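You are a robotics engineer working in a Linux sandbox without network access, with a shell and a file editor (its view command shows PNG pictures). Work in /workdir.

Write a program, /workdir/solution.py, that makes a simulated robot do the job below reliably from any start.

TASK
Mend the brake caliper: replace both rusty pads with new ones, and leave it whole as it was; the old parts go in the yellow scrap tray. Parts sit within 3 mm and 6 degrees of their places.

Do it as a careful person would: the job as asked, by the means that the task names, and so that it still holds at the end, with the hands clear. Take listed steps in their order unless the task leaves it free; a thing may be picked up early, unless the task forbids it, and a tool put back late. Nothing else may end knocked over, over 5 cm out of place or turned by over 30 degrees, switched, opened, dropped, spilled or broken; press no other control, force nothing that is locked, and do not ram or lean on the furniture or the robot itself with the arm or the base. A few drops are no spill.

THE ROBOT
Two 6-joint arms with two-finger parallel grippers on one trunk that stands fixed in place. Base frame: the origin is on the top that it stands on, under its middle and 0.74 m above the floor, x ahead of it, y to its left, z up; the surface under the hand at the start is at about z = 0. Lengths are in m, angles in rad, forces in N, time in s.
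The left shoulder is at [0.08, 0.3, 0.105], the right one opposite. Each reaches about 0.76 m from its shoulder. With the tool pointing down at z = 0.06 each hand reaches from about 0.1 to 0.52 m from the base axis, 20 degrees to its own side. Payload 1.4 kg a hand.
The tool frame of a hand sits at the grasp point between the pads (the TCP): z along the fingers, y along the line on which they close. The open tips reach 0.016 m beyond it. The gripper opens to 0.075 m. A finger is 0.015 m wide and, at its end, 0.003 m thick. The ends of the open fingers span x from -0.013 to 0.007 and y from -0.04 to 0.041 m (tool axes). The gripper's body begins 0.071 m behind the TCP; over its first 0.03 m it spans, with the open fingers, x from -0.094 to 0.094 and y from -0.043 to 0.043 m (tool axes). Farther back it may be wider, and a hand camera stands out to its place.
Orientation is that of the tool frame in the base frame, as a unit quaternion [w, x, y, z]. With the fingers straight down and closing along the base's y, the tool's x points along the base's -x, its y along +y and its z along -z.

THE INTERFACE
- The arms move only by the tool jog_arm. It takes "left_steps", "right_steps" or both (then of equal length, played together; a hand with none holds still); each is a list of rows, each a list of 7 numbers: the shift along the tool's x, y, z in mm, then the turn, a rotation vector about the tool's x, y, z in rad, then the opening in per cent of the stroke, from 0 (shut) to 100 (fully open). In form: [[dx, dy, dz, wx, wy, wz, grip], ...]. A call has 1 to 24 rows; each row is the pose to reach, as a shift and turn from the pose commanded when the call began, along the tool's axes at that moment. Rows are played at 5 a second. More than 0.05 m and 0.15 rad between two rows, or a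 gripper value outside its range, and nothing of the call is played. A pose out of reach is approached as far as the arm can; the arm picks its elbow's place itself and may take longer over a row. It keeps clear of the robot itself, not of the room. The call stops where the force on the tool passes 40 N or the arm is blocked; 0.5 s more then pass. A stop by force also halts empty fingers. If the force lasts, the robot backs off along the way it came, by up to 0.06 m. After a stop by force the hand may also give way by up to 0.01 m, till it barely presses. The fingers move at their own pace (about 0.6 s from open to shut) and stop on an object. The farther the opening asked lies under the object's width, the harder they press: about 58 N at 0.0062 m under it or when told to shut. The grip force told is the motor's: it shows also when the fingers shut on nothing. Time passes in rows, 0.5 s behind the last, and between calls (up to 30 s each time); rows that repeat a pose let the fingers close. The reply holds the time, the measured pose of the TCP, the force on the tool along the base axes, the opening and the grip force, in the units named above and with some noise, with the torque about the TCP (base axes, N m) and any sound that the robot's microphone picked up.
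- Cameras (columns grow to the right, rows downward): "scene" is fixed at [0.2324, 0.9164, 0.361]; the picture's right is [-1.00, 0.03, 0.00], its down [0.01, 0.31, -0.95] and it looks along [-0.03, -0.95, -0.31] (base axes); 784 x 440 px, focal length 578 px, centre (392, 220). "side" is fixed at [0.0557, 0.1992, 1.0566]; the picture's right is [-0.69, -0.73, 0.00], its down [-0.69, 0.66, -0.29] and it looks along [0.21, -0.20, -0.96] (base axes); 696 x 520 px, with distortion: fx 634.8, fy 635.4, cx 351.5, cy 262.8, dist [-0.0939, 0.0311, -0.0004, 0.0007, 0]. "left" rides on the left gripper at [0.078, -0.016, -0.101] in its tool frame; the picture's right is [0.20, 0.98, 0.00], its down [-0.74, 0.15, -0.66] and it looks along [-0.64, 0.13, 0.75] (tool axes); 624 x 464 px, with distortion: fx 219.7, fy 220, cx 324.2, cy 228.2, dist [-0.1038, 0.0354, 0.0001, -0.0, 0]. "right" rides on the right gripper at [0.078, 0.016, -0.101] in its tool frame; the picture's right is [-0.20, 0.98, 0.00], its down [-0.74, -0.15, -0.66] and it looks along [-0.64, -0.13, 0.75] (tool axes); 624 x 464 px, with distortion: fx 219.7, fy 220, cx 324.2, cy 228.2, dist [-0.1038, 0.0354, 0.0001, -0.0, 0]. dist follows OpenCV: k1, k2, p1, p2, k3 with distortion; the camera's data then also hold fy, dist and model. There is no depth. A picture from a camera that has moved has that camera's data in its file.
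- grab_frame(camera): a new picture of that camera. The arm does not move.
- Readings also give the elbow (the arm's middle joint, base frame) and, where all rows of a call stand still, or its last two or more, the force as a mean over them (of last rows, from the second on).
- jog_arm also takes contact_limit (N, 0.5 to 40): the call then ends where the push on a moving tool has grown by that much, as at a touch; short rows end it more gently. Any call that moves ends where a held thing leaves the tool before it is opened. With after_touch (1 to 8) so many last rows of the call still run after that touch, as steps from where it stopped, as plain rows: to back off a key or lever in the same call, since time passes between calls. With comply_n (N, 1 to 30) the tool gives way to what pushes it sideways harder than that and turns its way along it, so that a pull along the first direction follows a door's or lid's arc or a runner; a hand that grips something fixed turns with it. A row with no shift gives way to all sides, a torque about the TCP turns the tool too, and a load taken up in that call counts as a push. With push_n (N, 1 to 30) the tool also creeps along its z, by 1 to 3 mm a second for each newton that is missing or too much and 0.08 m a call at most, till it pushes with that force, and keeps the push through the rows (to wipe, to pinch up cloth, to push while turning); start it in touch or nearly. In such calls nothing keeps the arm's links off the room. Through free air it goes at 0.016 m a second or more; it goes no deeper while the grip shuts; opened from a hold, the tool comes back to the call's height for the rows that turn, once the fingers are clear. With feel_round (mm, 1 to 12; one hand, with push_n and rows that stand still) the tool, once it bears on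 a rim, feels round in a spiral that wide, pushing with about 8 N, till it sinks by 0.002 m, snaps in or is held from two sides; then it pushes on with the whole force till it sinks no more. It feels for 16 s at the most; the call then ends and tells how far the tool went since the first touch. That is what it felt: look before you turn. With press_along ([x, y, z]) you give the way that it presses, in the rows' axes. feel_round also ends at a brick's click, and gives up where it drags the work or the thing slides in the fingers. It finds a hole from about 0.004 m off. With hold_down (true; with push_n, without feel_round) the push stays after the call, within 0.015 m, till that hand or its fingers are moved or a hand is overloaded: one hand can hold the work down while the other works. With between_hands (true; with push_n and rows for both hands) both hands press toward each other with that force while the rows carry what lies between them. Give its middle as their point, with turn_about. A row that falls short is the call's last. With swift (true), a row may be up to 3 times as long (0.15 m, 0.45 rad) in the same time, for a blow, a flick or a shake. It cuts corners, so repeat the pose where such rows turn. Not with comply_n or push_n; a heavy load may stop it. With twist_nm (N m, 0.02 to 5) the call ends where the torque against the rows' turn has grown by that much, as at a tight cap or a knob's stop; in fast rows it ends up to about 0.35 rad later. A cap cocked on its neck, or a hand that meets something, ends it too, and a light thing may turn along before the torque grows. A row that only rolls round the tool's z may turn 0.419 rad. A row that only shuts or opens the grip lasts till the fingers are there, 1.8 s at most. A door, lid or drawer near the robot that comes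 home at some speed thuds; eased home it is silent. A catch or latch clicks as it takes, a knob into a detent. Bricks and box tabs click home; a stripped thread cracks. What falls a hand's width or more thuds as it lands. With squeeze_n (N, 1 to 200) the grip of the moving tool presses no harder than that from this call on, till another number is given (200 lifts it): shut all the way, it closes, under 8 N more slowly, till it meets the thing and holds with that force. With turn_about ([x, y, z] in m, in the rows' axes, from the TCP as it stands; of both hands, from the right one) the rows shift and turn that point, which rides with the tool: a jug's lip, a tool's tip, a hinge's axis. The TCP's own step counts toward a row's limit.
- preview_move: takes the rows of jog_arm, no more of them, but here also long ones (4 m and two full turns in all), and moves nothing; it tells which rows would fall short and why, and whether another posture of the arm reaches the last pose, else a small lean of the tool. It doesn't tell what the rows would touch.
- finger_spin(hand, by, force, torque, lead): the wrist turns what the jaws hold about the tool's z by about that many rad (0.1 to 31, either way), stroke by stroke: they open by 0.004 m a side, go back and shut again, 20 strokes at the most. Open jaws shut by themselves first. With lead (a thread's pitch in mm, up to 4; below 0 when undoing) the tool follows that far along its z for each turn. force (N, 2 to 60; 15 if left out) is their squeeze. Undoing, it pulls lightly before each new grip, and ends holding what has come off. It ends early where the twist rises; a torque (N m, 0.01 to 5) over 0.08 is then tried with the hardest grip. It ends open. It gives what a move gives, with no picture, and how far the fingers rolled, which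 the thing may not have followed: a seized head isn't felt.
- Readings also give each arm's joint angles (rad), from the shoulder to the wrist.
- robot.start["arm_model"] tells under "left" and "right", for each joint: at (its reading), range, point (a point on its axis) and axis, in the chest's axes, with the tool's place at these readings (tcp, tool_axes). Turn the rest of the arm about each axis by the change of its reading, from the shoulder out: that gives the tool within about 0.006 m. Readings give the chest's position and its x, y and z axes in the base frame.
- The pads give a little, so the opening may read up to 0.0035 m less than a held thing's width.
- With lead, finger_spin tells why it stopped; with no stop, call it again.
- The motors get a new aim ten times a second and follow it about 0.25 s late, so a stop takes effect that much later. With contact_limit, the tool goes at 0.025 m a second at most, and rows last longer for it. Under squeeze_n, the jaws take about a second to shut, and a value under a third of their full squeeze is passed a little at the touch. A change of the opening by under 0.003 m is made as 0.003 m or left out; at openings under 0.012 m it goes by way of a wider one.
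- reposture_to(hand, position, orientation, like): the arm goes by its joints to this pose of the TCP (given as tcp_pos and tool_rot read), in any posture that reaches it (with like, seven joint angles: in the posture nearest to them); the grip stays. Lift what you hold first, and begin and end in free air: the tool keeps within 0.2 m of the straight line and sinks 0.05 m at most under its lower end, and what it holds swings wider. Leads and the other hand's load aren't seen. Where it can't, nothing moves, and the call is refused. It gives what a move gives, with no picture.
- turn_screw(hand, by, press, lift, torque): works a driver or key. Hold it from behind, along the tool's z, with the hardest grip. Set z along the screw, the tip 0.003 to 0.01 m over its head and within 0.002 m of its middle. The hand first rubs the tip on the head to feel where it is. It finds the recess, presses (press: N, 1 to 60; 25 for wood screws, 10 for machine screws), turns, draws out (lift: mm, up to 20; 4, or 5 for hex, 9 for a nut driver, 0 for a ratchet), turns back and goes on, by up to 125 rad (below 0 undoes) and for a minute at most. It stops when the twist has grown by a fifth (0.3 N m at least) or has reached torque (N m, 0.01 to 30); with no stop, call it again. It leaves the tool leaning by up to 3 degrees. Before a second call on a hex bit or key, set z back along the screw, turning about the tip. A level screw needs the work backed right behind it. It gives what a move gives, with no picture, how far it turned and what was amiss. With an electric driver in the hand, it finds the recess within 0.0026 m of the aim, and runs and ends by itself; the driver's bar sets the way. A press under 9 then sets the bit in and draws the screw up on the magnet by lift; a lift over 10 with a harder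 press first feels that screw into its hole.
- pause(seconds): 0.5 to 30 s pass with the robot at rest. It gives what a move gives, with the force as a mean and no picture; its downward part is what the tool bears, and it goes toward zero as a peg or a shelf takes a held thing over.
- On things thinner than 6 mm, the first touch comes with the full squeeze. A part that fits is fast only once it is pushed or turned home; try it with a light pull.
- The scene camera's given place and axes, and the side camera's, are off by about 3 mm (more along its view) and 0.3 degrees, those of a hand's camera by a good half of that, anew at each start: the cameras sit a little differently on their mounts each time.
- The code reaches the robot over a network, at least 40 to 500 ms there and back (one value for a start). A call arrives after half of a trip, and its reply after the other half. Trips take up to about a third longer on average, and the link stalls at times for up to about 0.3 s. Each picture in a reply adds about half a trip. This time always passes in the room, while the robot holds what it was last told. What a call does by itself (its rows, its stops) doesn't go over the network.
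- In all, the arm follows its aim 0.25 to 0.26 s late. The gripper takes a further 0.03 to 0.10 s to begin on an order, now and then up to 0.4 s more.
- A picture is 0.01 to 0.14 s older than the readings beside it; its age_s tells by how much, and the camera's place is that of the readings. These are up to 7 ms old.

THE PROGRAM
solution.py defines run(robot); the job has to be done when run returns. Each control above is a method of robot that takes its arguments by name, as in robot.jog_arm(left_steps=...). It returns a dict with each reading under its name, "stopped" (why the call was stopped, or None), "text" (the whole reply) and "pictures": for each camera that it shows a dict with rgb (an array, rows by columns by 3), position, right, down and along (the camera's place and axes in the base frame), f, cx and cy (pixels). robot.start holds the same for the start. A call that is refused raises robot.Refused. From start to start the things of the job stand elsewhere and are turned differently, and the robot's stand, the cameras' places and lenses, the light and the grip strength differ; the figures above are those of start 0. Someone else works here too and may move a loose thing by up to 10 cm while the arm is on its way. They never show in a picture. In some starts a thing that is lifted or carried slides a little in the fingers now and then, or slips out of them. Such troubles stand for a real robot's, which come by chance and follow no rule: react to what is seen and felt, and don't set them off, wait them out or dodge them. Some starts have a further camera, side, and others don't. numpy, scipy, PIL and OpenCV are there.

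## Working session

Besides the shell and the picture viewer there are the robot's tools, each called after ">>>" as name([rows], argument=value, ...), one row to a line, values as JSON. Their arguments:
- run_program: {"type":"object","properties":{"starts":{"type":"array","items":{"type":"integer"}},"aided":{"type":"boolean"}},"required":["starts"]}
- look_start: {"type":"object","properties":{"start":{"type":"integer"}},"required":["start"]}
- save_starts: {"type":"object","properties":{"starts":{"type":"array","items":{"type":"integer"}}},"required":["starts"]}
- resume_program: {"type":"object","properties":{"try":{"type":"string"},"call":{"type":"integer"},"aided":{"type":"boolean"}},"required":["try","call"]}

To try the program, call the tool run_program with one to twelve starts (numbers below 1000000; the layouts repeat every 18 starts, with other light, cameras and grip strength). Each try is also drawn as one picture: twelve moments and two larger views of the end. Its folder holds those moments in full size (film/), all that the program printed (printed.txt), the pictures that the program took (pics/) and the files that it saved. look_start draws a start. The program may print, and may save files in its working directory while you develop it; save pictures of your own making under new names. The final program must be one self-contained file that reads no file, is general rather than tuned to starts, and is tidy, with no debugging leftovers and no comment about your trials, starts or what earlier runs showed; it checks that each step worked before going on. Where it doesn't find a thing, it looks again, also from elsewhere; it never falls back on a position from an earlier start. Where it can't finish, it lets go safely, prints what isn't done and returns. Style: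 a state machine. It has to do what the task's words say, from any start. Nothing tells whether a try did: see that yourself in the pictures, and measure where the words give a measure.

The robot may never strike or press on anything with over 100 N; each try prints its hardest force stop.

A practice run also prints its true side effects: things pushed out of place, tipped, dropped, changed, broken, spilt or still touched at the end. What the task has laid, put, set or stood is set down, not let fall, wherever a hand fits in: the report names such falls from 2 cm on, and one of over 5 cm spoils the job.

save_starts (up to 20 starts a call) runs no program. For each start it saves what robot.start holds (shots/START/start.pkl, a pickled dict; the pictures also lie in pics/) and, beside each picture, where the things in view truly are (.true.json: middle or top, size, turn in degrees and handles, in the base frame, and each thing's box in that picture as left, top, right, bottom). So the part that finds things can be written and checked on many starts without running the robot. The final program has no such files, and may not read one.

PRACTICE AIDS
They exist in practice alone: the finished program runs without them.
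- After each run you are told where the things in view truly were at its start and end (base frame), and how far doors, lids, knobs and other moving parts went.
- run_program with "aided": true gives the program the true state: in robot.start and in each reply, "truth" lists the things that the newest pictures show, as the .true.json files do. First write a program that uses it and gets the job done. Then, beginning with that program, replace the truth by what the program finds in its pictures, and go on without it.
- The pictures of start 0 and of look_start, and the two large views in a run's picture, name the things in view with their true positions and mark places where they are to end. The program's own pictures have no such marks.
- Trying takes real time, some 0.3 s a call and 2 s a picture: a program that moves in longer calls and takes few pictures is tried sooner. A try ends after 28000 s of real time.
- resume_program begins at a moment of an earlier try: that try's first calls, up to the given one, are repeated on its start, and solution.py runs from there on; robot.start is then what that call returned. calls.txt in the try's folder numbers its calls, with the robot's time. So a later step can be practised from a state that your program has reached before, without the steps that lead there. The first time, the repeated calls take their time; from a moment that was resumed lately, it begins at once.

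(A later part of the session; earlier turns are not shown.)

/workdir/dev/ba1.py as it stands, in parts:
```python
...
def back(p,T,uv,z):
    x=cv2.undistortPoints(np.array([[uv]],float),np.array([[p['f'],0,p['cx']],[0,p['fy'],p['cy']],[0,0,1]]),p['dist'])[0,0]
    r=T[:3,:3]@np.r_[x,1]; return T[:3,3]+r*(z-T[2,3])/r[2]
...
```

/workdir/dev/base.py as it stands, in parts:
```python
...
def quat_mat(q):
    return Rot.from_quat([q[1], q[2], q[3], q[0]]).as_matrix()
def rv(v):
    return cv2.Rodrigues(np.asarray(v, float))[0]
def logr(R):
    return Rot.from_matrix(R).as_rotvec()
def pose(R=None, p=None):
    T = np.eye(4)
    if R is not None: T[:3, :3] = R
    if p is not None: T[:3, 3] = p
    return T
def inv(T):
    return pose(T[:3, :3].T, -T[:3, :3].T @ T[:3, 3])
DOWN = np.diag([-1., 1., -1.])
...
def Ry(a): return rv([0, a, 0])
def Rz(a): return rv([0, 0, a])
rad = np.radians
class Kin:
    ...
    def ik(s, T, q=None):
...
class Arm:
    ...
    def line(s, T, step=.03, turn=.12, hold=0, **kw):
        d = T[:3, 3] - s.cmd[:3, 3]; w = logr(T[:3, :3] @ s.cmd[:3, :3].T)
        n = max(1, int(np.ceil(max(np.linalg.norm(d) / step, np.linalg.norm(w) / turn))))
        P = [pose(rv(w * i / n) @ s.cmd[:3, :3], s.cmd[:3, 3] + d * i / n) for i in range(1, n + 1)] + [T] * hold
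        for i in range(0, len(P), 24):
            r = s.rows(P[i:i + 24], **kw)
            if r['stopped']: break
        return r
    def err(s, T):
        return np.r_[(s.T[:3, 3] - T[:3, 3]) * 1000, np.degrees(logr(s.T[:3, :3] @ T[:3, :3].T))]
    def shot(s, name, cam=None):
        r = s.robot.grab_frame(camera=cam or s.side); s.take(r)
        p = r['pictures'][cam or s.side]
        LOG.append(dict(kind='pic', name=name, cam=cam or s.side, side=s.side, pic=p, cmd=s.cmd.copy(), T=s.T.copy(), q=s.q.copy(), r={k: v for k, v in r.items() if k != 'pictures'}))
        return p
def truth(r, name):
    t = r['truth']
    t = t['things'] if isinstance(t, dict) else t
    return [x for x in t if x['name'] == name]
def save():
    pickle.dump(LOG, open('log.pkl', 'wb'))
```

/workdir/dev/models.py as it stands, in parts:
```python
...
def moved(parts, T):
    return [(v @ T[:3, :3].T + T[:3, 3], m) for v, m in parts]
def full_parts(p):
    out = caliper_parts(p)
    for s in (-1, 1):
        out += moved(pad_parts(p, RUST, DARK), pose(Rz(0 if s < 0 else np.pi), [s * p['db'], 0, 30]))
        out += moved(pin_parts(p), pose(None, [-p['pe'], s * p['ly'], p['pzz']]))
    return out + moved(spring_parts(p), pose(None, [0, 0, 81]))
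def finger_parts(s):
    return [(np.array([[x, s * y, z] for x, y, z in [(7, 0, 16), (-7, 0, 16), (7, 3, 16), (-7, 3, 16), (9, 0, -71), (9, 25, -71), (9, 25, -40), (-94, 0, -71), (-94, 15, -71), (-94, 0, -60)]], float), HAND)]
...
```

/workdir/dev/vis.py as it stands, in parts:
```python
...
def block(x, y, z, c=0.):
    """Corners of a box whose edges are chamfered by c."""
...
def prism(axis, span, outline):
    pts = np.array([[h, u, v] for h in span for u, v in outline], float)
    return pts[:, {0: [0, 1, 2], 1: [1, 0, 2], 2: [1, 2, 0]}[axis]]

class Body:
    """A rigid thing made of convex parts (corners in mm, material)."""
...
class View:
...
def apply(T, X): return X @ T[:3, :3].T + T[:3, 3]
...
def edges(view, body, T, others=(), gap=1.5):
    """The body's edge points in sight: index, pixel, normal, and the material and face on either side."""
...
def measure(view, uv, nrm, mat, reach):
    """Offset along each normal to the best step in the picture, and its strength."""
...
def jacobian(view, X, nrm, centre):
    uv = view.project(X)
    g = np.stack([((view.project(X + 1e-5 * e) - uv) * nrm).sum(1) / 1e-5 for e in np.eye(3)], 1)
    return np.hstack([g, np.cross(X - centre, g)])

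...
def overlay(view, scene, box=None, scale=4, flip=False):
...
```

View /workdir/v/o1.png

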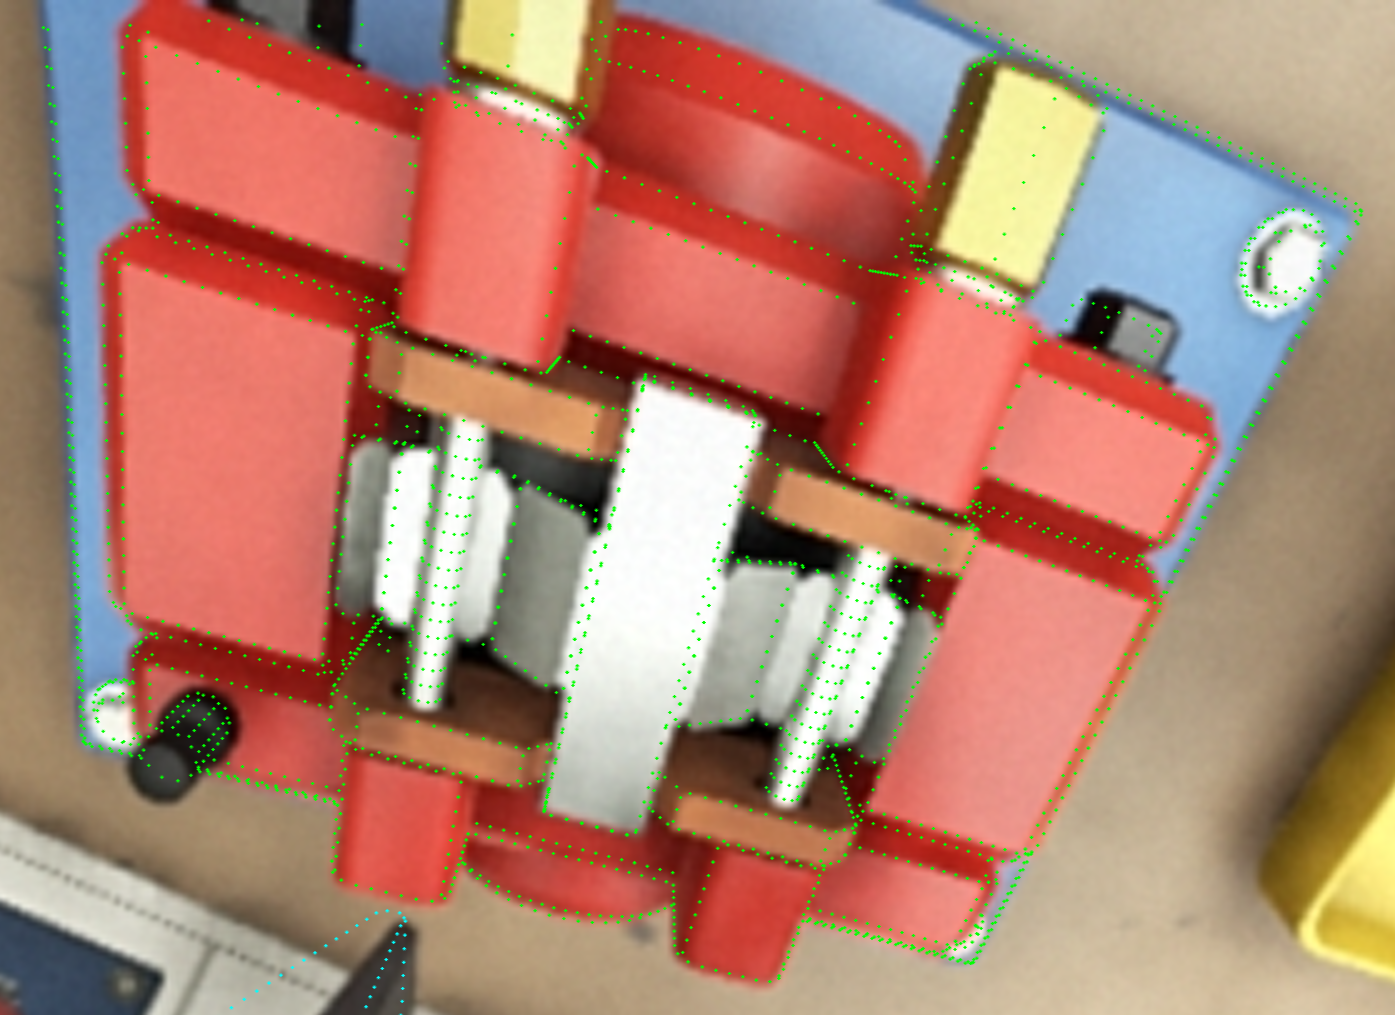

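```bash
cd /workdir; cat > dev/joint.py <<'E'
def joint(builder, par, names, shots, reaches=(4,3,3,2,2), sigma=2., step=2., verbose=True):
    """shots: list of dict(view,T,others,prior=(T0,sp,sr) or None); builder(par, shot)->parts"""
    par=dict(par); p0=dict(par); n=len(names)
    for reach in reaches:
        H=np.eye(n)/sigma**2; g=np.array([(p0[k]-par[k])/sigma**2 for k in names]); back=[]; cache={}; tot=[]
        for s in shots:
            key=s.get('key')
            if key not in cache:
                B=Body(builder(par,s),step); dV=[(np.vstack([v for v,_ in builder({**par,k:par[k]+.01},s)])/1000-B.verts)/.01 for k in names]
                cache[key]=B,np.array(dV).reshape(n,len(B.verts),3)
            B,dV=cache[key]; v,T=s['view'],s['T']
            e=edges(v,B,T,s.get('others',()))
            if e is None: back.append(None); continue
            k,uv,nrm,mat,face=e
            off,w0,dist=measure(v,uv,nrm,mat,reach)
            X=apply(T,B.pts[k]); c=apply(T,B.mid); J=jacobian(v,X,nrm,c)
            dP=(dV[:,B.i[k]]*(1-B.t[k])+dV[:,B.j[k]]*B.t[k])@T[:3,:3].T
            K=np.einsum('pnc,nc->np',dP,J[:,:3])
            w=w0*np.where(dist,1,.5)*(mat!=HAND).all(1)/(1+(off/(reach*.4))**2)**2/4*s.get('w',1)
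            A=J.T@(J*w[:,None]); b=J.T@(w*off)
            A+=np.diag([1/.01**2]*3+[1/.05**2]*3)
            if s.get('prior'):
                T0,sp,sr=s['prior']; W=np.diag([1/sp**2]*3+[1/sr**2]*3)
                A+=W; b-=W@np.r_[c-apply(T0,B.mid),logr(T[:3,:3]@T0[:3,:3].T)]
            M=J.T@(K*w[:,None]); Ai=np.linalg.inv(A)
            H+=K.T@(K*w[:,None])-M.T@Ai@M; g+=K.T@(w*off)-M.T@Ai@b
            back.append((Ai,b,M,c)); s['q']=np.mean((np.abs(off)<.7)&(w0>.2)); tot.append(s['q'])
        d=np.linalg.solve(H,g)
        for k,x in zip(names,d): par[k]+=x
        for s,bk in zip(shots,back):
            if bk is None: continue
            Ai,b,M,c=bk; x=Ai@(b-M@d)
            s['T']=pose(None,c+x[:3])@pose(rv(x[3:]))@pose(None,-c)@s['T']
        if verbose: print(reach,round(np.mean(tot),3),np.abs(d).max().round(2),flush=True)
    sd=np.sqrt(np.diag(np.linalg.inv(H)))
    print(', '.join(f'{k}={par[k]:.1f}'+('?' if e>.3 else '') for k,e in zip(names,sd)))
    return par
def hand_scene(v,T,w):
    tool=inv(v.T)@T
    return [(FING[0],tool@pose(None,[0,-w/2,0])),(FING[1],tool@pose(None,[0,w/2,0])),(PB,tool)]
FING=[Body(finger_parts(s)) for s in (-1,1)]; PB=Body(PALM)
E
cat > dev/t2.py <<'E'
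for f in ('base','vis','models','joint'): exec(open(f'dev/{f}.py').read())
import json
L=[l for l in pickle.load(open('runs/003_start0/log.pkl','rb')) if l['kind']=='pic' and l['cam']=='left']
Ps=pickle.load(open('dev/p003.pkl','rb')); shots=[]
for n,(l,P) in enumerate(zip(L,Ps)):
    if n==9: continue
    v=View(l['pic']); shots.append(dict(view=v,T=P,others=hand_scene(v,l['T'],.075),name=f'h{n}'))
PAR.update(kz=96,tz=52)
B=Body(full_parts(PAR),3)
for s in range(18):
    d=pickle.load(open(f'shots/{s}/start.pkl','rb'))
    c=[t for t in json.load(open(f'shots/{s}/pics/000_side.true.json'))['things'] if t['name']=='pad spring'][0]['centre']
    for cam in ('scene','side'):
        v=View(d['pictures'][cam]); T0=inv(v.T)@pose(None,[c[0],c[1],0])
        if T0[2,3]>1.2: continue
        P,q,cnt=fit(v,B,T0,reaches=(8,5,3,2),sig=(.006,.006))
        if q>.55: shots.append(dict(view=v,T=P,prior=(T0,.006,.005),name=f'{cam}{s}',w=.5))
print(len(shots))
names=[k for k in PAR if k not in ('ly','dh','pzz','gh','pl','wz0','ez0','et')]
par=joint(lambda p,s:full_parts(p),PAR,names,shots,reaches=(3,3,3,2,2,2),step=3)
print([(s['name'],round(float(s['q']),2)) for s in shots])
pickle.dump(par,open('dev/par.pkl','wb'))
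B=Body(full_parts(par),1.5)
for s in shots: cv2.imwrite(f"v/o{s['name']}.png",overlay(s['view'],[(B,s['T'])],scale=5 if s['name'][0]=='h' else 8))
E
time python3 dev/t2.py
```

```text
34
3 0.518 1.55
3 0.583 1.67
3 0.612 1.49
2 0.653 0.78
2 0.656 0.76
2 0.658 0.67
px=75.3, py=99.7, pz=6.6, pc=-0.0, wx0=22.2, wx1=41.8, wy=65.8, wz=75.7, wc=3.8, bx=22.8, by0=34.8, by1=67.8, bz0=29.0?, bz=77.6, bc=3.7, lx0=22.4, lx1=42.1, lw=7.8, lz=94.1, lc=2.3?, sr=25.9?, sz=43.1?, sx=56.1, sc=5.5?, qx=65.2, qy=90.3, qr=6.9, qz=10.3?, hr=5.8, hz=14.1?, kx=31.9, ky=54.0, kz=94.1?, kr=4.6, tx=48.7, ty=53.1, tz=57.2?, tr=6.8, dw=34.0, dt=5.0, dc=4.1, nw0=6.6?, nw1=9.9, nz=62.1?, ew=32.1?, ez1=44.4?, ec=0.8?, db=21.5, ph=16.5, pr=7.2, pw=17.7, pwr=6.1?, ps=2.1, pe=59.7, gx=24.9, gw=7.0, gt=0.2, gl=2.4?, gwx=9.9, g1=8.1, g2=18.0, g3=32.1, g4=36.1, gz1=12.5?, gz2=1.5, gz4=5.2?
[('h0', 0.66), ('h1', 0.66), ('h2', 0.59), ('h3', 0.61), ('h4', 0.62), ('h5', 0.66), ('h6', 0.67), ('h7', 0.67), ('h8', 0.58), ('h10', 0.67), ('h11', 0.68), ('h12', 0.67), ('scene0', 0.66), ('side0', 0.66), ('scene2', 0.63), ('side2', 0.69), ('scene3', 0.66), ('side3', 0.71), ('scene4', 0.65), ('side5', 0.65), ('scene7', 0.68), ('side7', 0.69), ('scene8', 0.68), ('side8', 0.65), ('scene10', 0.68), ('side10', 0.66), ('scene11', 0.68), ('side12', 0.65), ('scene13', 0.66), ('side13', 0.61), ('side14', 0.72), ('side15', 0.7), ('scene16', 0.58), ('side17', 0.67)]
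real	0m29.749s
user	0m53.876s
sys	0m3.871s
```

```bash
cd /workdir; cat > tile.py <<'E'
import cv2,sys,numpy as np
def tile(ims,cols,out='v/c.png'):
    rows=[]
    for i in range(0,len(ims),cols):
        r=ims[i:i+cols]; h=max(x.shape[0] for x in r)
        rows.append(np.hstack([cv2.copyMakeBorder(x,0,h-x.shape[0],0,2,cv2.BORDER_CONSTANT) for x in r]))
    w=max(r.shape[1] for r in rows)
    cv2.imwrite(out,np.vstack([cv2.copyMakeBorder(r,0,2,0,w-r.shape[1],cv2.BORDER_CONSTANT) for r in rows]))
if __name__=='__main__': tile([cv2.imread(f) for f in sys.argv[2:]],int(sys.argv[1]))
E
python3 tile.py 2 v/oh4.png v/oscene2.png
```

```text
(no output)
```

View /workdir/v/c.png

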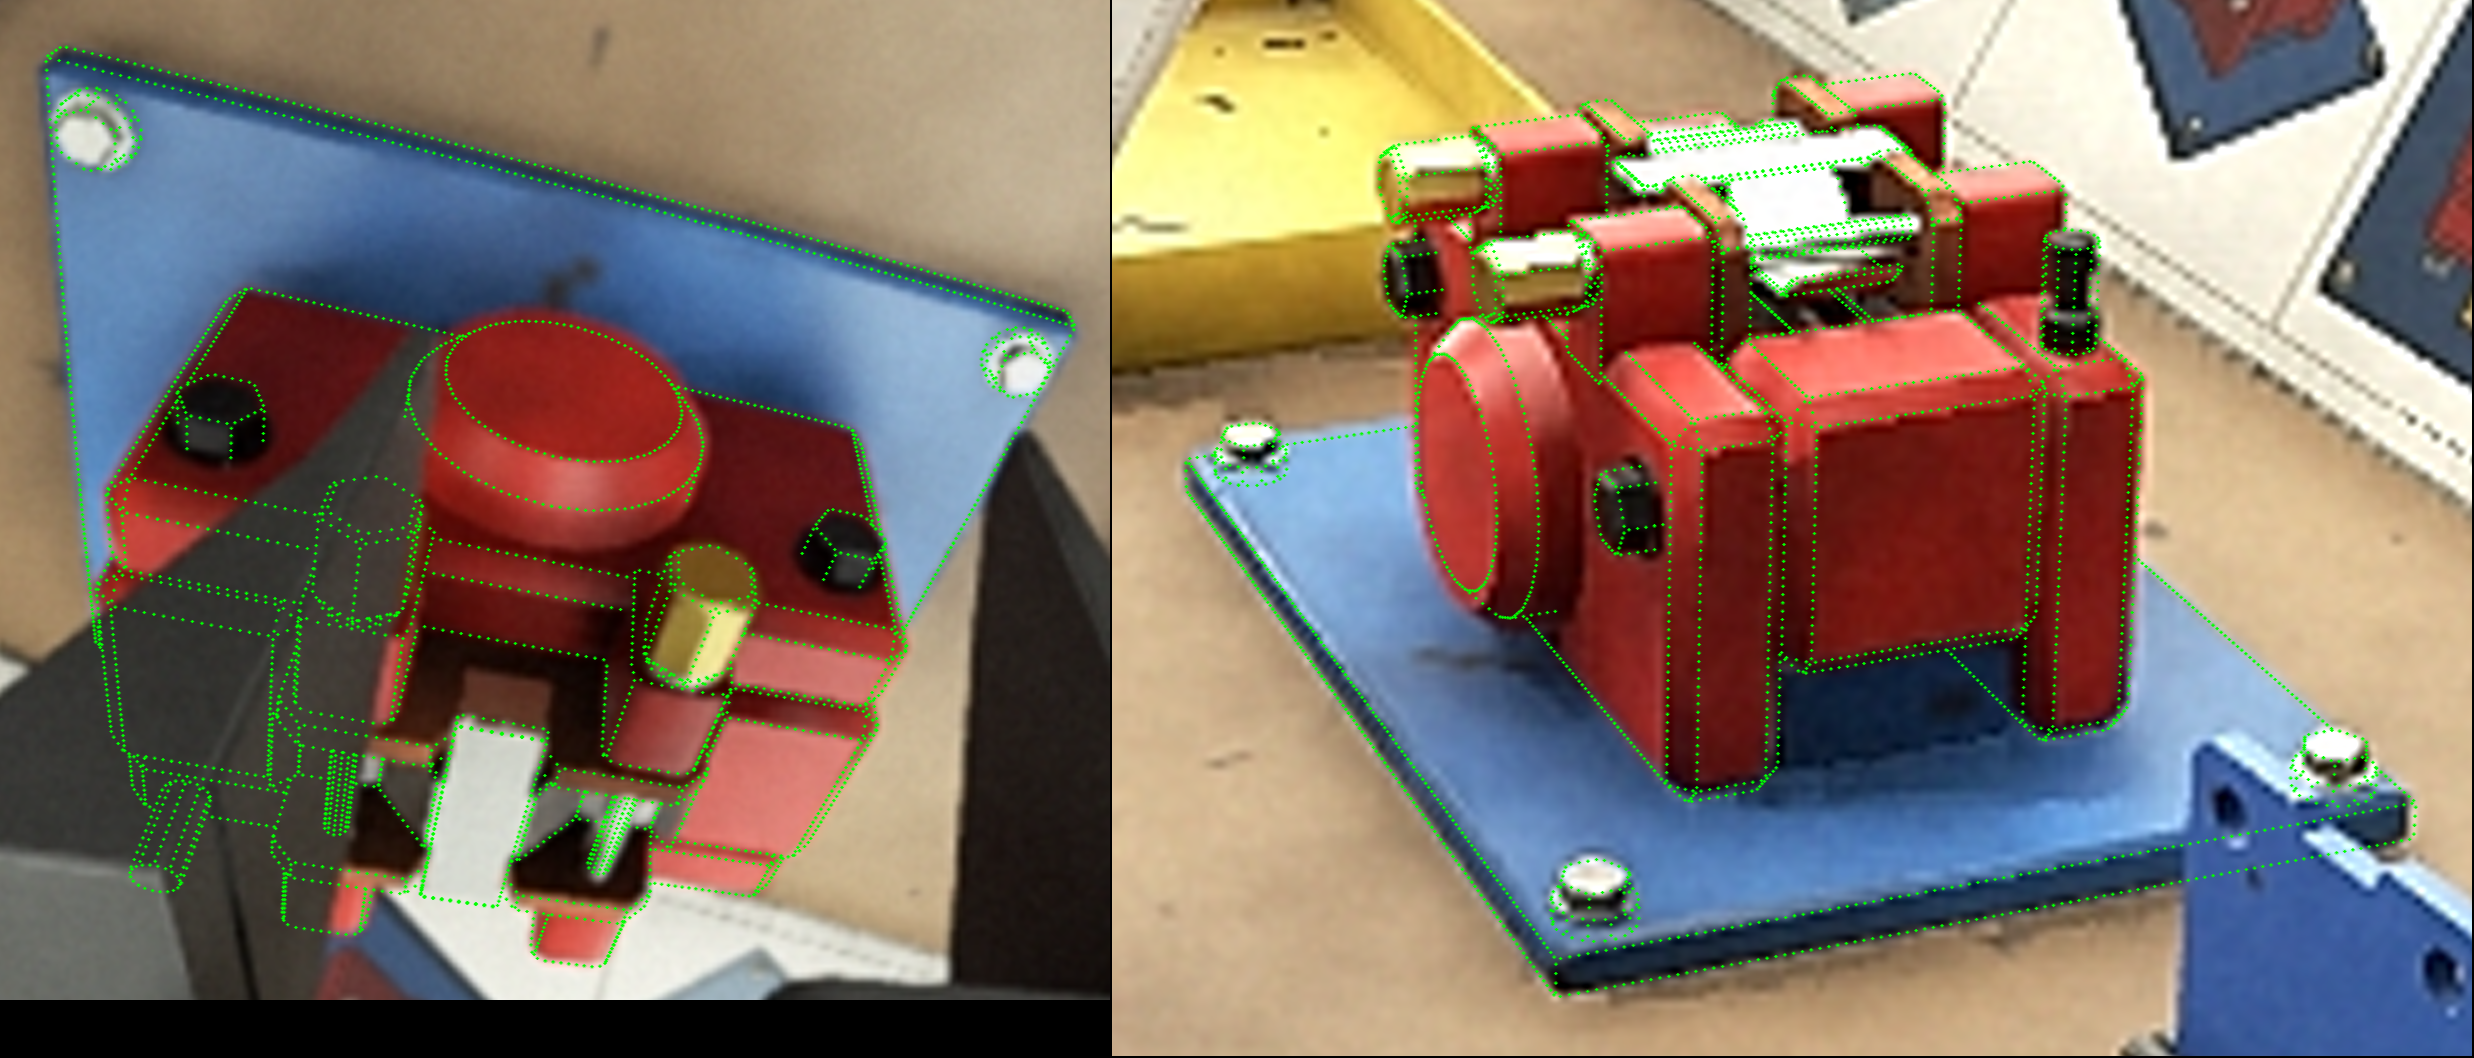

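```bash
cd /workdir; cat > dev/e2.py <<'E'
def run(robot):
    L = Arm(robot, 'left'); R = Arm(robot, 'right')
    h = truth(robot.start, 'pad holder')[0]; H = np.array(h['centre']); H[2] = 0; psi = h['yaw'] + 90
    try:
        L.line(pose(DOWN, [.26, .33, .14])); R.line(pose(DOWN, [.30, -.33, .15]))
        for g in (100, 50, 17, 0, 100):
            for A in (L, R):
                A.rows([A.cmd] * 3, grip=g); A.shot(f'g{g}'); print(g, A.width)
        for i, (yaw, tilt, d) in enumerate([(90, 20, [0, 0, .15]), (90, 20, [0.035, 0, .11]), (90, 20, [-0.035, 0, .11]), (45, 10, [0, 0, .13]), (0, 0, [0, 0, .125]), (130, 10, [0, 0, .125])]):
            T = pose(Rz(rad(psi + yaw)) @ Ry(rad(-tilt)) @ DOWN, H + Rz(rad(psi)) @ d)
            q = R.kin.ik(T, R.q)
            if q is None or (q < R.kin.range[:, 0]).any() or (q > R.kin.range[:, 1]).any(): print('skip', i, q); continue
            R.line(T); print(i, R.err(T)); R.shot(f'h{i}')
    finally:
        save()
E
cat dev/base.py dev/e2.py > solution.py
```

```text
(no output)
```

>>> run_program(starts=[3,4,9,13], aided=true)

```text
start 3: the program ran to its end; ended at 32 s after 30 calls; force stops 0; side effects: none; picture: runs/004_start3/film.png
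truly, at the start (base frame, m): new blue pad middle [0.33, -0.314, 0.043], turned -79.0 degrees; new blue pad middle [0.399, -0.3, 0.043], turned -79.0 degrees; pad spring middle [0.31, -0.05, 0.087], turned -90.0 degrees; pad pin middle [0.302, -0.026, 0.087], turned -90.0 degrees; pad pin middle [0.302, -0.074, 0.087], turned -90.0 degrees; rusty pad middle [0.296, -0.05, 0.063], turned -90.0 degrees; rusty pad middle [0.324, -0.05, 0.063], turned 90.0 degrees; scrap top [0.27, 0.205, 0.004], turned -90.0 degrees; pad holder middle [0.365, -0.307, 0.013], turned -79.0 degrees; yellow scrap tray middle [0.27, 0.205, 0.014], turned -90.0 degrees; brake pad box middle [0.62, 0.44, 0.038], turned -86.0 degrees; brake fluid bottle middle [0.63, -0.47, 0.088], turned -90.0 degrees; leaflet middle [0.528, 0.017, 0.133], turned -96.0 degrees; copper grease can middle [0.62, -0.57, 0.108], turned -105.0 degrees
truly, at the end (base frame, m): new blue pad middle [0.33, -0.314, 0.043], turned -79.0 degrees; new blue pad middle [0.399, -0.3, 0.043], turned -79.0 degrees; pad spring middle [0.31, -0.05, 0.087], turned -90.0 degrees; pad pin middle [0.302, -0.026, 0.087], turned -90.0 degrees; pad pin middle [0.302, -0.074, 0.087], turned -90.0 degrees; rusty pad middle [0.296, -0.05, 0.063], turned -90.0 degrees; rusty pad middle [0.324, -0.05, 0.063], turned 90.0 degrees; scrap top [0.27, 0.205, 0.004], turned -90.0 degrees; pad holder middle [0.365, -0.307, 0.013], turned -79.0 degrees; yellow scrap tray middle [0.27, 0.205, 0.014], turned -90.0 degrees; brake fluid bottle middle [0.63, -0.47, 0.088], turned -90.0 degrees; leaflet middle [0.528, 0.017, 0.133], turned -96.0 degrees; copper grease can middle [0.62, -0.57, 0.108], turned -105.0 degrees; brake pad box middle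 [0.62, 0.44, 0.038], turned -86.0 degrees
100 0.0751
100 0.0751
50 0.0381
50 0.0381
17 0.0129
17 0.0129
0 0.0
0 0.0
100 0.0751
100 0.0751
skip 0 [-0.0715  0.1729  1.5195  1.5438  1.2342 -1.8504]
1 [-0.357  -0.3783 -0.1    -0.0491  0.0392 -0.0368]
2 [ 0.457   1.1783 -0.4     0.2122 -0.0299  0.0322]
3 [-0.8    -0.2    -0.9    -0.0988 -0.0651  0.1557]
4 [-0.6    -0.2    -0.3     0.3642 -0.1952  0.3642]
skip 5 [ 0.0078  0.1202  1.6806  1.4762  1.4602 -2.4607]

start 4: the program ran to its end; ended at 33 s after 34 calls; force stops 0; side effects: none; picture: runs/004_start4/film.png
truly, at the start (base frame, m): new blue pad middle [0.301, -0.082, 0.043], turned -88.0 degrees; new blue pad middle [0.371, -0.08, 0.043], turned -88.0 degrees; pad spring middle [0.26, 0.1, 0.087], turned -90.0 degrees; pad pin middle [0.252, 0.124, 0.087], turned -90.0 degrees; pad pin middle [0.252, 0.076, 0.087], turned -90.0 degrees; rusty pad middle [0.246, 0.1, 0.063], turned -90.0 degrees; rusty pad middle [0.274, 0.1, 0.063], turned 90.0 degrees; scrap top [0.22, 0.355, 0.004], turned -90.0 degrees; yellow scrap tray middle [0.22, 0.355, 0.014], turned -90.0 degrees; leaflet middle [0.464, 0.237, 0.133], turned -83.0 degrees; brake fluid bottle middle [0.58, -0.32, 0.088], turned -90.0 degrees; copper grease can middle [0.57, -0.42, 0.108], turned -105.0 degrees; pad holder middle [0.336, -0.081, 0.013], turned -88.0 degrees; engine oil bottle middle [0.57, -0.65, 0.112], turned -82.0 degrees; brake pad box middle [0.57, 0.59, 0.038], turned -86.0 degrees
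truly, at the end (base frame, m): new blue pad middle [0.301, -0.082, 0.043], turned -88.0 degrees; new blue pad middle [0.371, -0.08, 0.043], turned -88.0 degrees; pad spring middle [0.26, 0.1, 0.087], turned -90.0 degrees; pad pin middle [0.252, 0.124, 0.087], turned -90.0 degrees; pad pin middle [0.252, 0.076, 0.087], turned -90.0 degrees; rusty pad middle [0.246, 0.1, 0.063], turned -90.0 degrees; rusty pad middle [0.274, 0.1, 0.063], turned 90.0 degrees; scrap top [0.22, 0.355, 0.004], turned -90.0 degrees; pad holder middle [0.336, -0.081, 0.013], turned -88.0 degrees; yellow scrap tray middle [0.22, 0.355, 0.014], turned -90.0 degrees; leaflet middle [0.464, 0.237, 0.133], turned -83.0 degrees; brake fluid bottle middle [0.58, -0.32, 0.088], turned -90.0 degrees; copper grease can middle [0.57, -0.42, 0.108], turned -105.0 degrees; brake pad box middle [0.57, 0.59, 0.038], turned -86.0 degrees
100 0.075
100 0.075
50 0.038
50 0.038
17 0.013
17 0.013
0 0.0
0 0.0
100 0.075
100 0.075
0 [-1.4    -0.4    -0.7    -0.1289 -0.0348  0.051 ]
1 [-1.7787 -1.4215  1.3    -0.034  -0.0989 -0.0417]
2 [ 0.2787  0.2215 -0.4     0.0426  0.0856  0.3195]
3 [ 0.1     0.5    -0.9     0.0607 -0.1133  0.209 ]
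4 [-0.2     0.1     0.2     0.006  -0.3437  0.2915]
5 [ 0.1    -0.4    -1.      0.077   0.0139  0.013 ]

start 9: the program ran to its end; ended at 33 s after 30 calls; force stops 0; side effects: none; picture: runs/004_start9/film.png
truly, at the start (base frame, m): new blue pad middle [0.316, -0.225, 0.043], turned -60.0 degrees; new blue pad middle [0.377, -0.191, 0.043], turned -60.0 degrees; pad spring middle [0.26, 0.05, 0.087], turned -90.0 degrees; pad pin middle [0.252, 0.074, 0.087], turned -90.0 degrees; pad pin middle [0.252, 0.026, 0.087], turned -90.0 degrees; rusty pad middle [0.246, 0.05, 0.063], turned -90.0 degrees; rusty pad middle [0.274, 0.05, 0.063], turned 90.0 degrees; scrap top [0.22, 0.305, 0.004], turned -90.0 degrees; pad holder middle [0.346, -0.208, 0.013], turned -60.0 degrees; leaflet middle [0.484, 0.13, 0.133], turned -95.0 degrees; brake fluid bottle middle [0.58, -0.37, 0.088], turned -90.0 degrees; yellow scrap tray middle [0.22, 0.305, 0.014], turned -90.0 degrees; copper grease can middle [0.57, -0.47, 0.108], turned -105.0 degrees; brake pad box middle [0.57, 0.54, 0.038], turned -86.0 degrees; engine oil bottle middle [0.57, -0.7, 0.112], turned -82.0 degrees
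truly, at the end (base frame, m): new blue pad middle [0.316, -0.225, 0.043], turned -60.0 degrees; new blue pad middle [0.377, -0.191, 0.043], turned -60.0 degrees; pad spring middle [0.26, 0.05, 0.087], turned -90.0 degrees; pad pin middle [0.252, 0.074, 0.087], turned -90.0 degrees; pad pin middle [0.252, 0.026, 0.087], turned -90.0 degrees; rusty pad middle [0.246, 0.05, 0.063], turned -90.0 degrees; rusty pad middle [0.274, 0.05, 0.063], turned 90.0 degrees; scrap top [0.22, 0.305, 0.004], turned -90.0 degrees; pad holder middle [0.346, -0.208, 0.013], turned -60.0 degrees; yellow scrap tray middle [0.22, 0.305, 0.014], turned -90.0 degrees; brake fluid bottle middle [0.58, -0.37, 0.088], turned -90.0 degrees; leaflet middle [0.484, 0.13, 0.133], turned -95.0 degrees; copper grease can middle [0.57, -0.47, 0.108], turned -105.0 degrees; brake pad box middle [0.57, 0.54, 0.038], turned -86.0 degrees
100 0.0751
100 0.0751
50 0.038
50 0.038
17 0.013
17 0.013
0 0.0
0 0.0
100 0.0748
100 0.0742
skip 0 [ 0.2615  0.1534  1.5418  1.5403  1.2341 -1.8488]
1 [-0.7109 -0.8     1.4    -0.1137  0.0127 -0.0404]
2 [ 0.4109 -0.8    -1.3     0.0655  0.3231 -0.067 ]
3 [-1.6     0.1    -0.8     0.3217  0.1071  0.2517]
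4 [ 0.7     0.8    -0.5     0.0297 -0.1107  0.2689]
skip 5 [ 0.342   0.1016  1.7008  1.4741  1.4598 -2.4579]

start 13: the program ran to its end; ended at 36 s after 34 calls; force stops 0; side effects: none; picture: runs/004_start13/film.png
truly, at the start (base frame, m): new blue pad middle [0.185, -0.102, 0.043], turned -67.0 degrees; new blue pad middle [0.249, -0.075, 0.043], turned -67.0 degrees; pad spring middle [0.36, 0.1, 0.087], turned -90.0 degrees; pad pin middle [0.352, 0.124, 0.087], turned -90.0 degrees; pad pin middle [0.352, 0.076, 0.087], turned -90.0 degrees; rusty pad middle [0.346, 0.1, 0.063], turned -90.0 degrees; rusty pad middle [0.374, 0.1, 0.063], turned 90.0 degrees; scrap top [0.32, 0.355, 0.004], turned -90.0 degrees; yellow scrap tray middle [0.32, 0.355, 0.014], turned -90.0 degrees; leaflet middle [0.572, 0.194, 0.133], turned -96.0 degrees; brake fluid bottle middle [0.68, -0.32, 0.088], turned -90.0 degrees; copper grease can middle [0.67, -0.42, 0.108], turned -105.0 degrees; pad holder middle [0.217, -0.089, 0.013], turned -67.0 degrees; brake pad box middle [0.67, 0.59, 0.038], turned -86.0 degrees; engine oil bottle middle [0.67, -0.65, 0.112], turned -82.0 degrees
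truly, at the end (base frame, m): new blue pad middle [0.185, -0.102, 0.043], turned -67.0 degrees; new blue pad middle [0.249, -0.075, 0.043], turned -67.0 degrees; pad spring middle [0.36, 0.1, 0.087], turned -90.0 degrees; pad pin middle [0.352, 0.124, 0.087], turned -90.0 degrees; pad pin middle [0.352, 0.076, 0.087], turned -90.0 degrees; rusty pad middle [0.346, 0.1, 0.063], turned -90.0 degrees; rusty pad middle [0.374, 0.1, 0.063], turned 90.0 degrees; scrap top [0.32, 0.355, 0.004], turned -90.0 degrees; pad holder middle [0.217, -0.089, 0.013], turned -67.0 degrees; yellow scrap tray middle [0.32, 0.355, 0.014], turned -90.0 degrees; leaflet middle [0.572, 0.194, 0.133], turned -96.0 degrees
100 0.075
100 0.075
50 0.038
50 0.038
17 0.013
17 0.013
0 0.0
0 0.0
100 0.0749
100 0.0746
0 [-0.7    -0.8     0.6    -0.0002  0.0558 -0.3065]
1 [-1.3177 -1.3756  1.3    -0.2755 -0.1917 -0.1666]
2 [ 0.1177  0.3756  0.7    -0.0721  0.0796 -0.0396]
3 [-0.2     0.2     0.     -0.0717  0.0898  0.5658]
4 [-0.6    -0.4     0.1     0.1351 -0.0894  0.5413]
5 [-0.4    -0.5    -0.2    -0.1283  0.0571  0.1953]
```

```bash
cd /workdir; python3 -c "
import pickle,cv2,numpy as np
from tile import tile
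def pics(s): return {(l['side'],l['name']):l['pic']['rgb'][...,::-1] for l in pickle.load(open(f'runs/004_start{s}/log.pkl','rb')) if l['kind']=='pic'}
a=pics(4); b=pics(13)
up=lambda i,s:cv2.resize(i,None,fx=s,fy=s,interpolation=cv2.INTER_CUBIC)
gam=lambda i:(255*(i/255)**.6).astype(np.uint8)
tile([up(gam(a['right',g][170:400,140:520]),2) for g in ('g100','g17')]+[up(a['right','h1'][0:230,130:510],2),up(a['right','h4'][0:230,130:510],2),up(b['right','h2'][0:230,130:510],2),up(b['right','h5'][0:230,130:510],2)],2)
"
```

```text
(no output)
```

View /workdir/v/c.png

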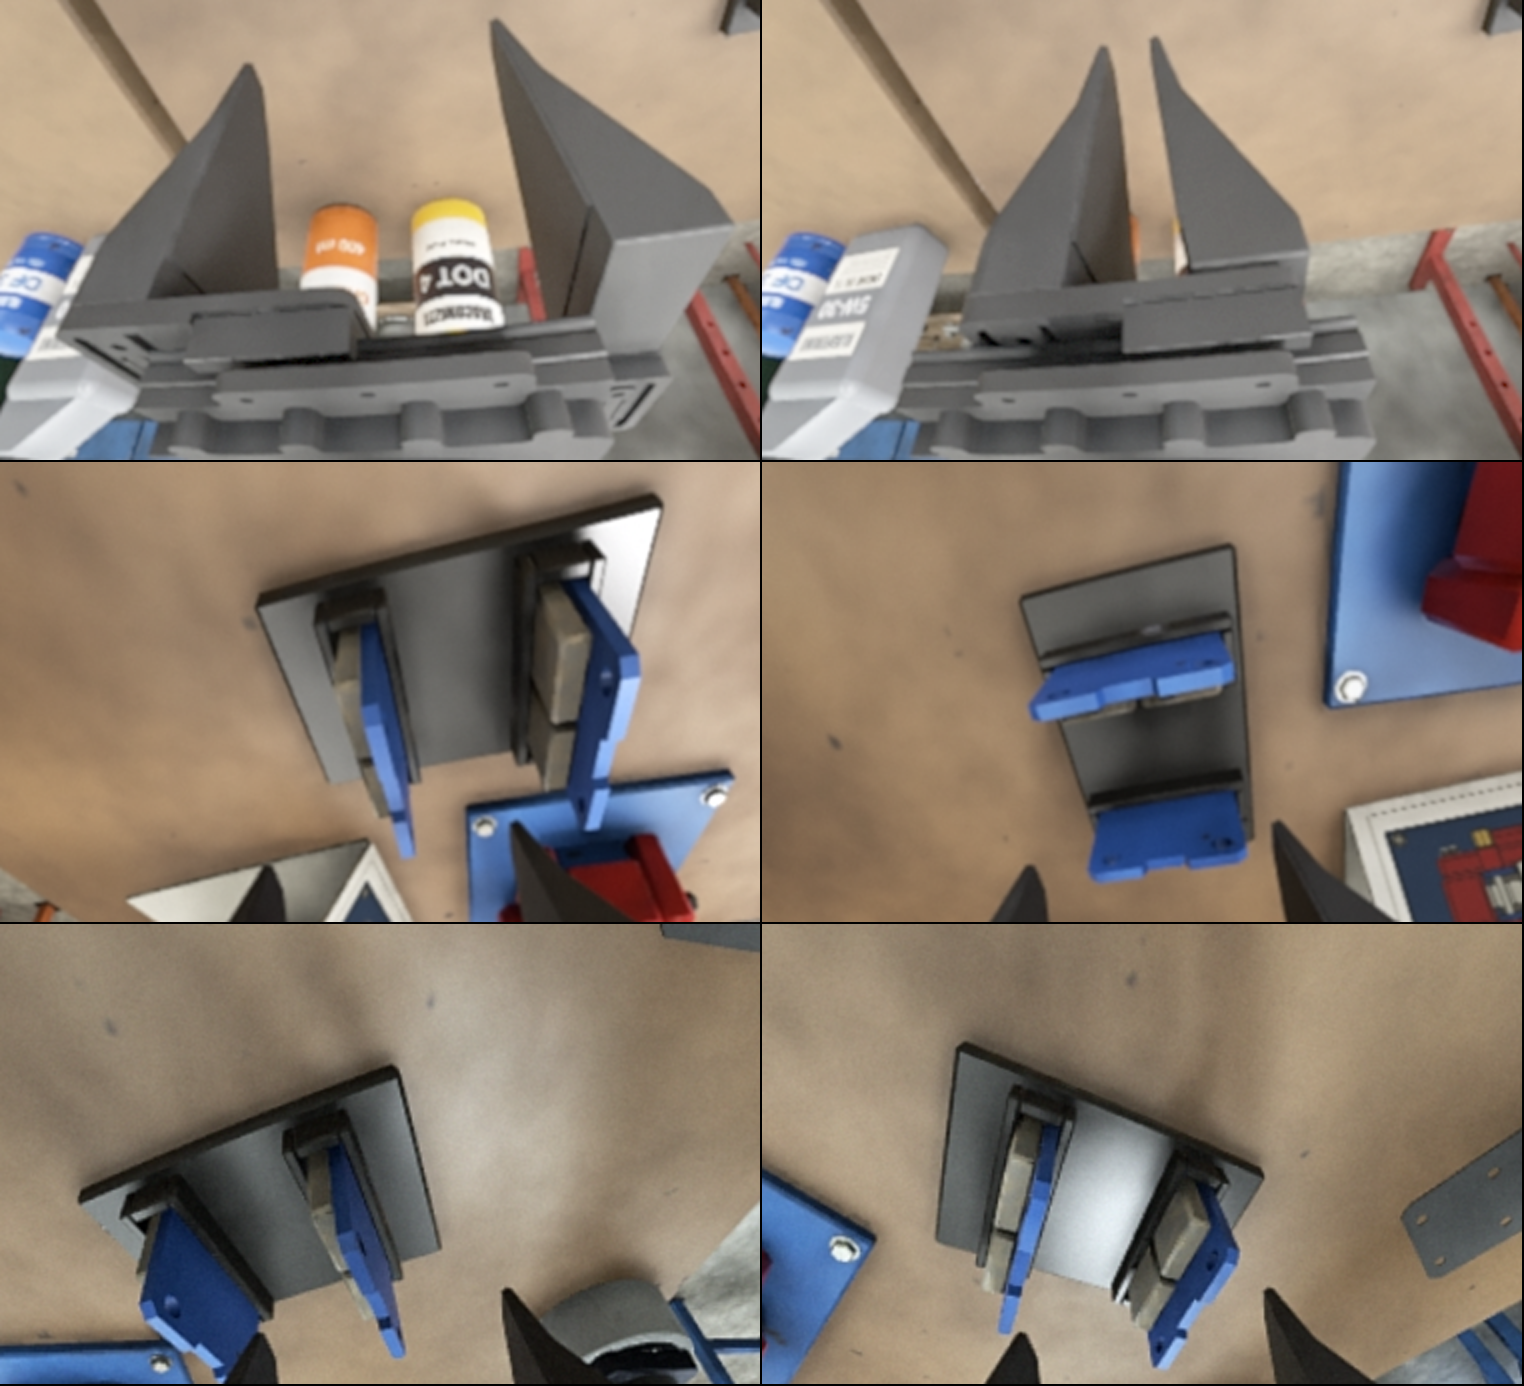

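```bash
cd /workdir; cat >> dev/models.py <<'E'
FP = dict(fz=16, fx0=7, fx1=-6, ft0=2, fk=2, fx0k=7.5, fx1k=-19, ft1=5, fb=-40, fx0b=9, fx1b=-62, ft2=27, ft3=8, fy=0, fyk=0, fyb=0)
def finger_parts(s, p=FP, mat=HAND):
    globals().update({'_' + k: v for k, v in p.items()})
    tip = [(_fx0, _fy, _fz), (_fx1, _fy, _fz), (_fx0, _ft0, _fz), (_fx1, _ft0, _fz)]
    mid = [(_fx0k, _fyk, _fk), (_fx1k, _fyk, _fk), (_fx0k, _ft1, _fk), (_fx1k, _ft1 * .6, _fk)]
    low = [(_fx0b, _fyb, _fb), (_fx1b, _fyb, _fb), (_fx0b, _ft2, _fb), (_fx1b, _ft3, _fb)]
    root = [(_fx0b, _fyb, -71), (-94, _fyb, -71), (_fx0b, _ft2, -71), (-94, _ft3, -71)]
    return [(np.array(a + b, float) * [1, s, 1], mat) for a, b in ((tip, mid), (mid, low), (low, root))]
HP = dict(ox=70, oy=45, oz=6, oc=1, ux=35, u0=8.5, u1=12.5, uy0=35, uy1=39, uz=26, uc=1, u0b=8.5, u1b=12.5, eg=1)
def pad_parts(p, paint=BLUE, lining=LINING):
    globals().update({'_' + k: v for k, v in p.items()})
    parts = [(prism(0, (0, _dt), [(s * a, z) for s in (-1, 1) for a, z in ((_dw - 2, 0), (_dw, 2), (_dw, _nz))]), paint)]
    parts += [(block((_dt - 2, _et), (s * p.get('eg', 1), s * _ew), (_ez0, _ez1), _ec), lining) for s in (-1, 1)]
    return parts + [(prism(0, (0, _dt), [(s * a, z) for a, z in ((_nw0, _nz - 1), (_nw0, _nz), (_nw1, _dh), (_dw - _dc, _dh), (_dw, _dh - _dc + .01), (_dw, _nz - 1))]), paint) for s in (-1, 1)]
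def holder_parts(p):
    globals().update({'_' + k: v for k, v in p.items()})
    parts = [(block((-_ox, _ox), (-_oy, _oy), (0, _oz), _oc), DARK)]
    for c in (-_ux, _ux):
        parts += [(block((c - _u1b, c - _u0b), (-_uy1, _uy1), (3, _uz), _uc), DARK), (block((c + _u0, c + _u1), (-_uy1, _uy1), (3, _uz), _uc), DARK)]
        parts += [(block((c - _u0b - 1, c + _u0 + 1), (s * _uy0, s * _uy1), (3, _uz), _uc), DARK) for s in (-1, 1)]
    return parts
def full_holder(p):
    return holder_parts(p) + sum([moved(pad_parts(p), pose(None, [c - 7.5, 0, 10])) for c in (-35, 35)], [])
E
cat > dev/t3.py <<'E'
for f in ('base','vis','models','joint'): exec(open(f'dev/{f}.py').read())
from tile import tile
shots=[]
for s in (3,4,9,13):
    for l in pickle.load(open(f'runs/004_start{s}/log.pkl','rb')):
        if l['kind']=='pic' and l['name'][0]=='g':
            v=View(l['pic']); T=inv(v.T)@l['T']; w={'g100':75,'g50':38,'g17':13,'g0':0}[l['name']]
            shots.append(dict(view=v,T=T,prior=(T,.0017,.003),key=w,others=[(PB,T)],name=f"{s}{l['side']}{w}"))
for s in range(18):
    d=pickle.load(open(f'shots/{s}/start.pkl','rb'))
    for side in ('left','right'):
        Tt=pose(quat_mat(d[side+'_tool_rot']),d[side+'_tcp_pos'])
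        v=View(d['pictures'][side]); T=inv(v.T)@Tt
        shots.append(dict(view=v,T=T,prior=(T,.0017,.003),key=75,others=[(PB,T)],name=f"s{s}{side}"))
print(shots[0]['T'],inv(shots[0]['T']),inv(shots[1]['T']))
def build(p,s):
    out=[]
    for k in (-1,1):
        f=finger_parts(k,p,DARK); f[2]=(f[2][0],HAND); out+=moved(f,pose(None,[0,k*s['key']/2,0]))
    return out
p=joint(build,FP,[k for k in FP if k not in ('fb',)],shots,reaches=(10,8,6,4,3,3,2,2),sigma=2,step=1.5)
pickle.dump(p,open('dev/fp.pkl','wb'))
D=np.array([np.r_[(s['T'][:3,3]-s['prior'][0][:3,3])*1000,np.degrees(logr(s['T'][:3,:3]@s['prior'][0][:3,:3].T))] for s in shots])
print(D[:20].round(2)); print(D[40:].mean(0),D[40:].std(0))
tile([overlay(s['view'],[(Body(build(p,s),1.5),s['T'])]+s['others'],box=(200,175,460,300),scale=3) for s in shots[10:18]],2)
E
time python3 dev/t3.py
```

```text
[[ 0.2012  0.9795 -0.0006  0.    ]
 [-0.74    0.1516 -0.6553 -0.0063]
 [-0.6418  0.1323  0.7553  0.1296]
 [ 0.      0.      0.      1.    ]] [[ 0.2012 -0.74   -0.6418  0.0785]
 [ 0.9795  0.1516  0.1323 -0.0162]
 [-0.0006 -0.6553  0.7553 -0.102 ]
 [ 0.      0.      0.      1.    ]] [[-0.2042 -0.7392 -0.6418  0.0776]
 [ 0.9789 -0.1548 -0.1332  0.016 ]
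 [-0.0009 -0.6555  0.7552 -0.1016]
 [ 0.      0.      0.      1.    ]]
10 0.087 9.73
8 0.175 2.49
6 0.232 1.56
4 0.262 1.36
3 0.284 0.71
3 0.295 0.47
2 0.305 0.36
2 0.305 0.26
fz=14.2?, fx0=5.8?, fx1=-4.3?, ft0=3.1, fk=6.2?, fx0k=4.6?, fx1k=-11.6?, ft1=4.6, fx0b=6.1?, fx1b=-55.8?, ft2=22.4?, ft3=8.0?, fy=0.1, fyk=-0.2, fyb=2.7
[[-0.58 -0.98 -1.2   0.01  0.   -0.01]
 [ 0.32  0.67  1.27 -0.01  0.01  0.01]
 [-0.7  -0.78 -1.15  0.02 -0.01 -0.04]
 [ 0.34  0.54  1.05 -0.01  0.    0.01]
 [-0.6  -0.94 -0.09  0.01 -0.02 -0.02]
 [ 0.52  0.87  0.76  0.    0.04  0.01]
 [-0.6   1.83  0.31 -0.    0.   -0.  ]
 [ 1.55  0.83  0.12  0.   -0.    0.01]
 [-0.62 -0.94 -1.18  0.01  0.   -0.02]
 [ 0.47  0.56  1.57 -0.01  0.01  0.  ]
 [ 0.25  0.95  1.22 -0.01  0.    0.01]
 [ 0.98 -1.51 -1.43  0.   -0.    0.  ]
 [-0.39  1.84  0.46  0.   -0.   -0.  ]
 [ 1.2  -0.66 -1.32  0.01 -0.01  0.02]
 [-0.28  1.61  0.62 -0.   -0.01  0.01]
 [ 1.01 -1.08 -0.34  0.   -0.01  0.03]
 [ 0.65 -0.21 -0.06 -0.   -0.    0.  ]
 [ 0.63  0.79  0.09  0.   -0.    0.  ]
 [-0.12  0.78  1.02 -0.01  0.    0.02]
 [ 0.97 -1.48 -1.19  0.   -0.    0.  ]]
[-0.2025 -0.1229  0.0676 -0.0013  0.0022 -0.0011] [1.1398 1.1419 1.8712 0.0125 0.0085 0.0163]
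real	0m5.505s
user	0m5.057s
sys	0m0.563s
```

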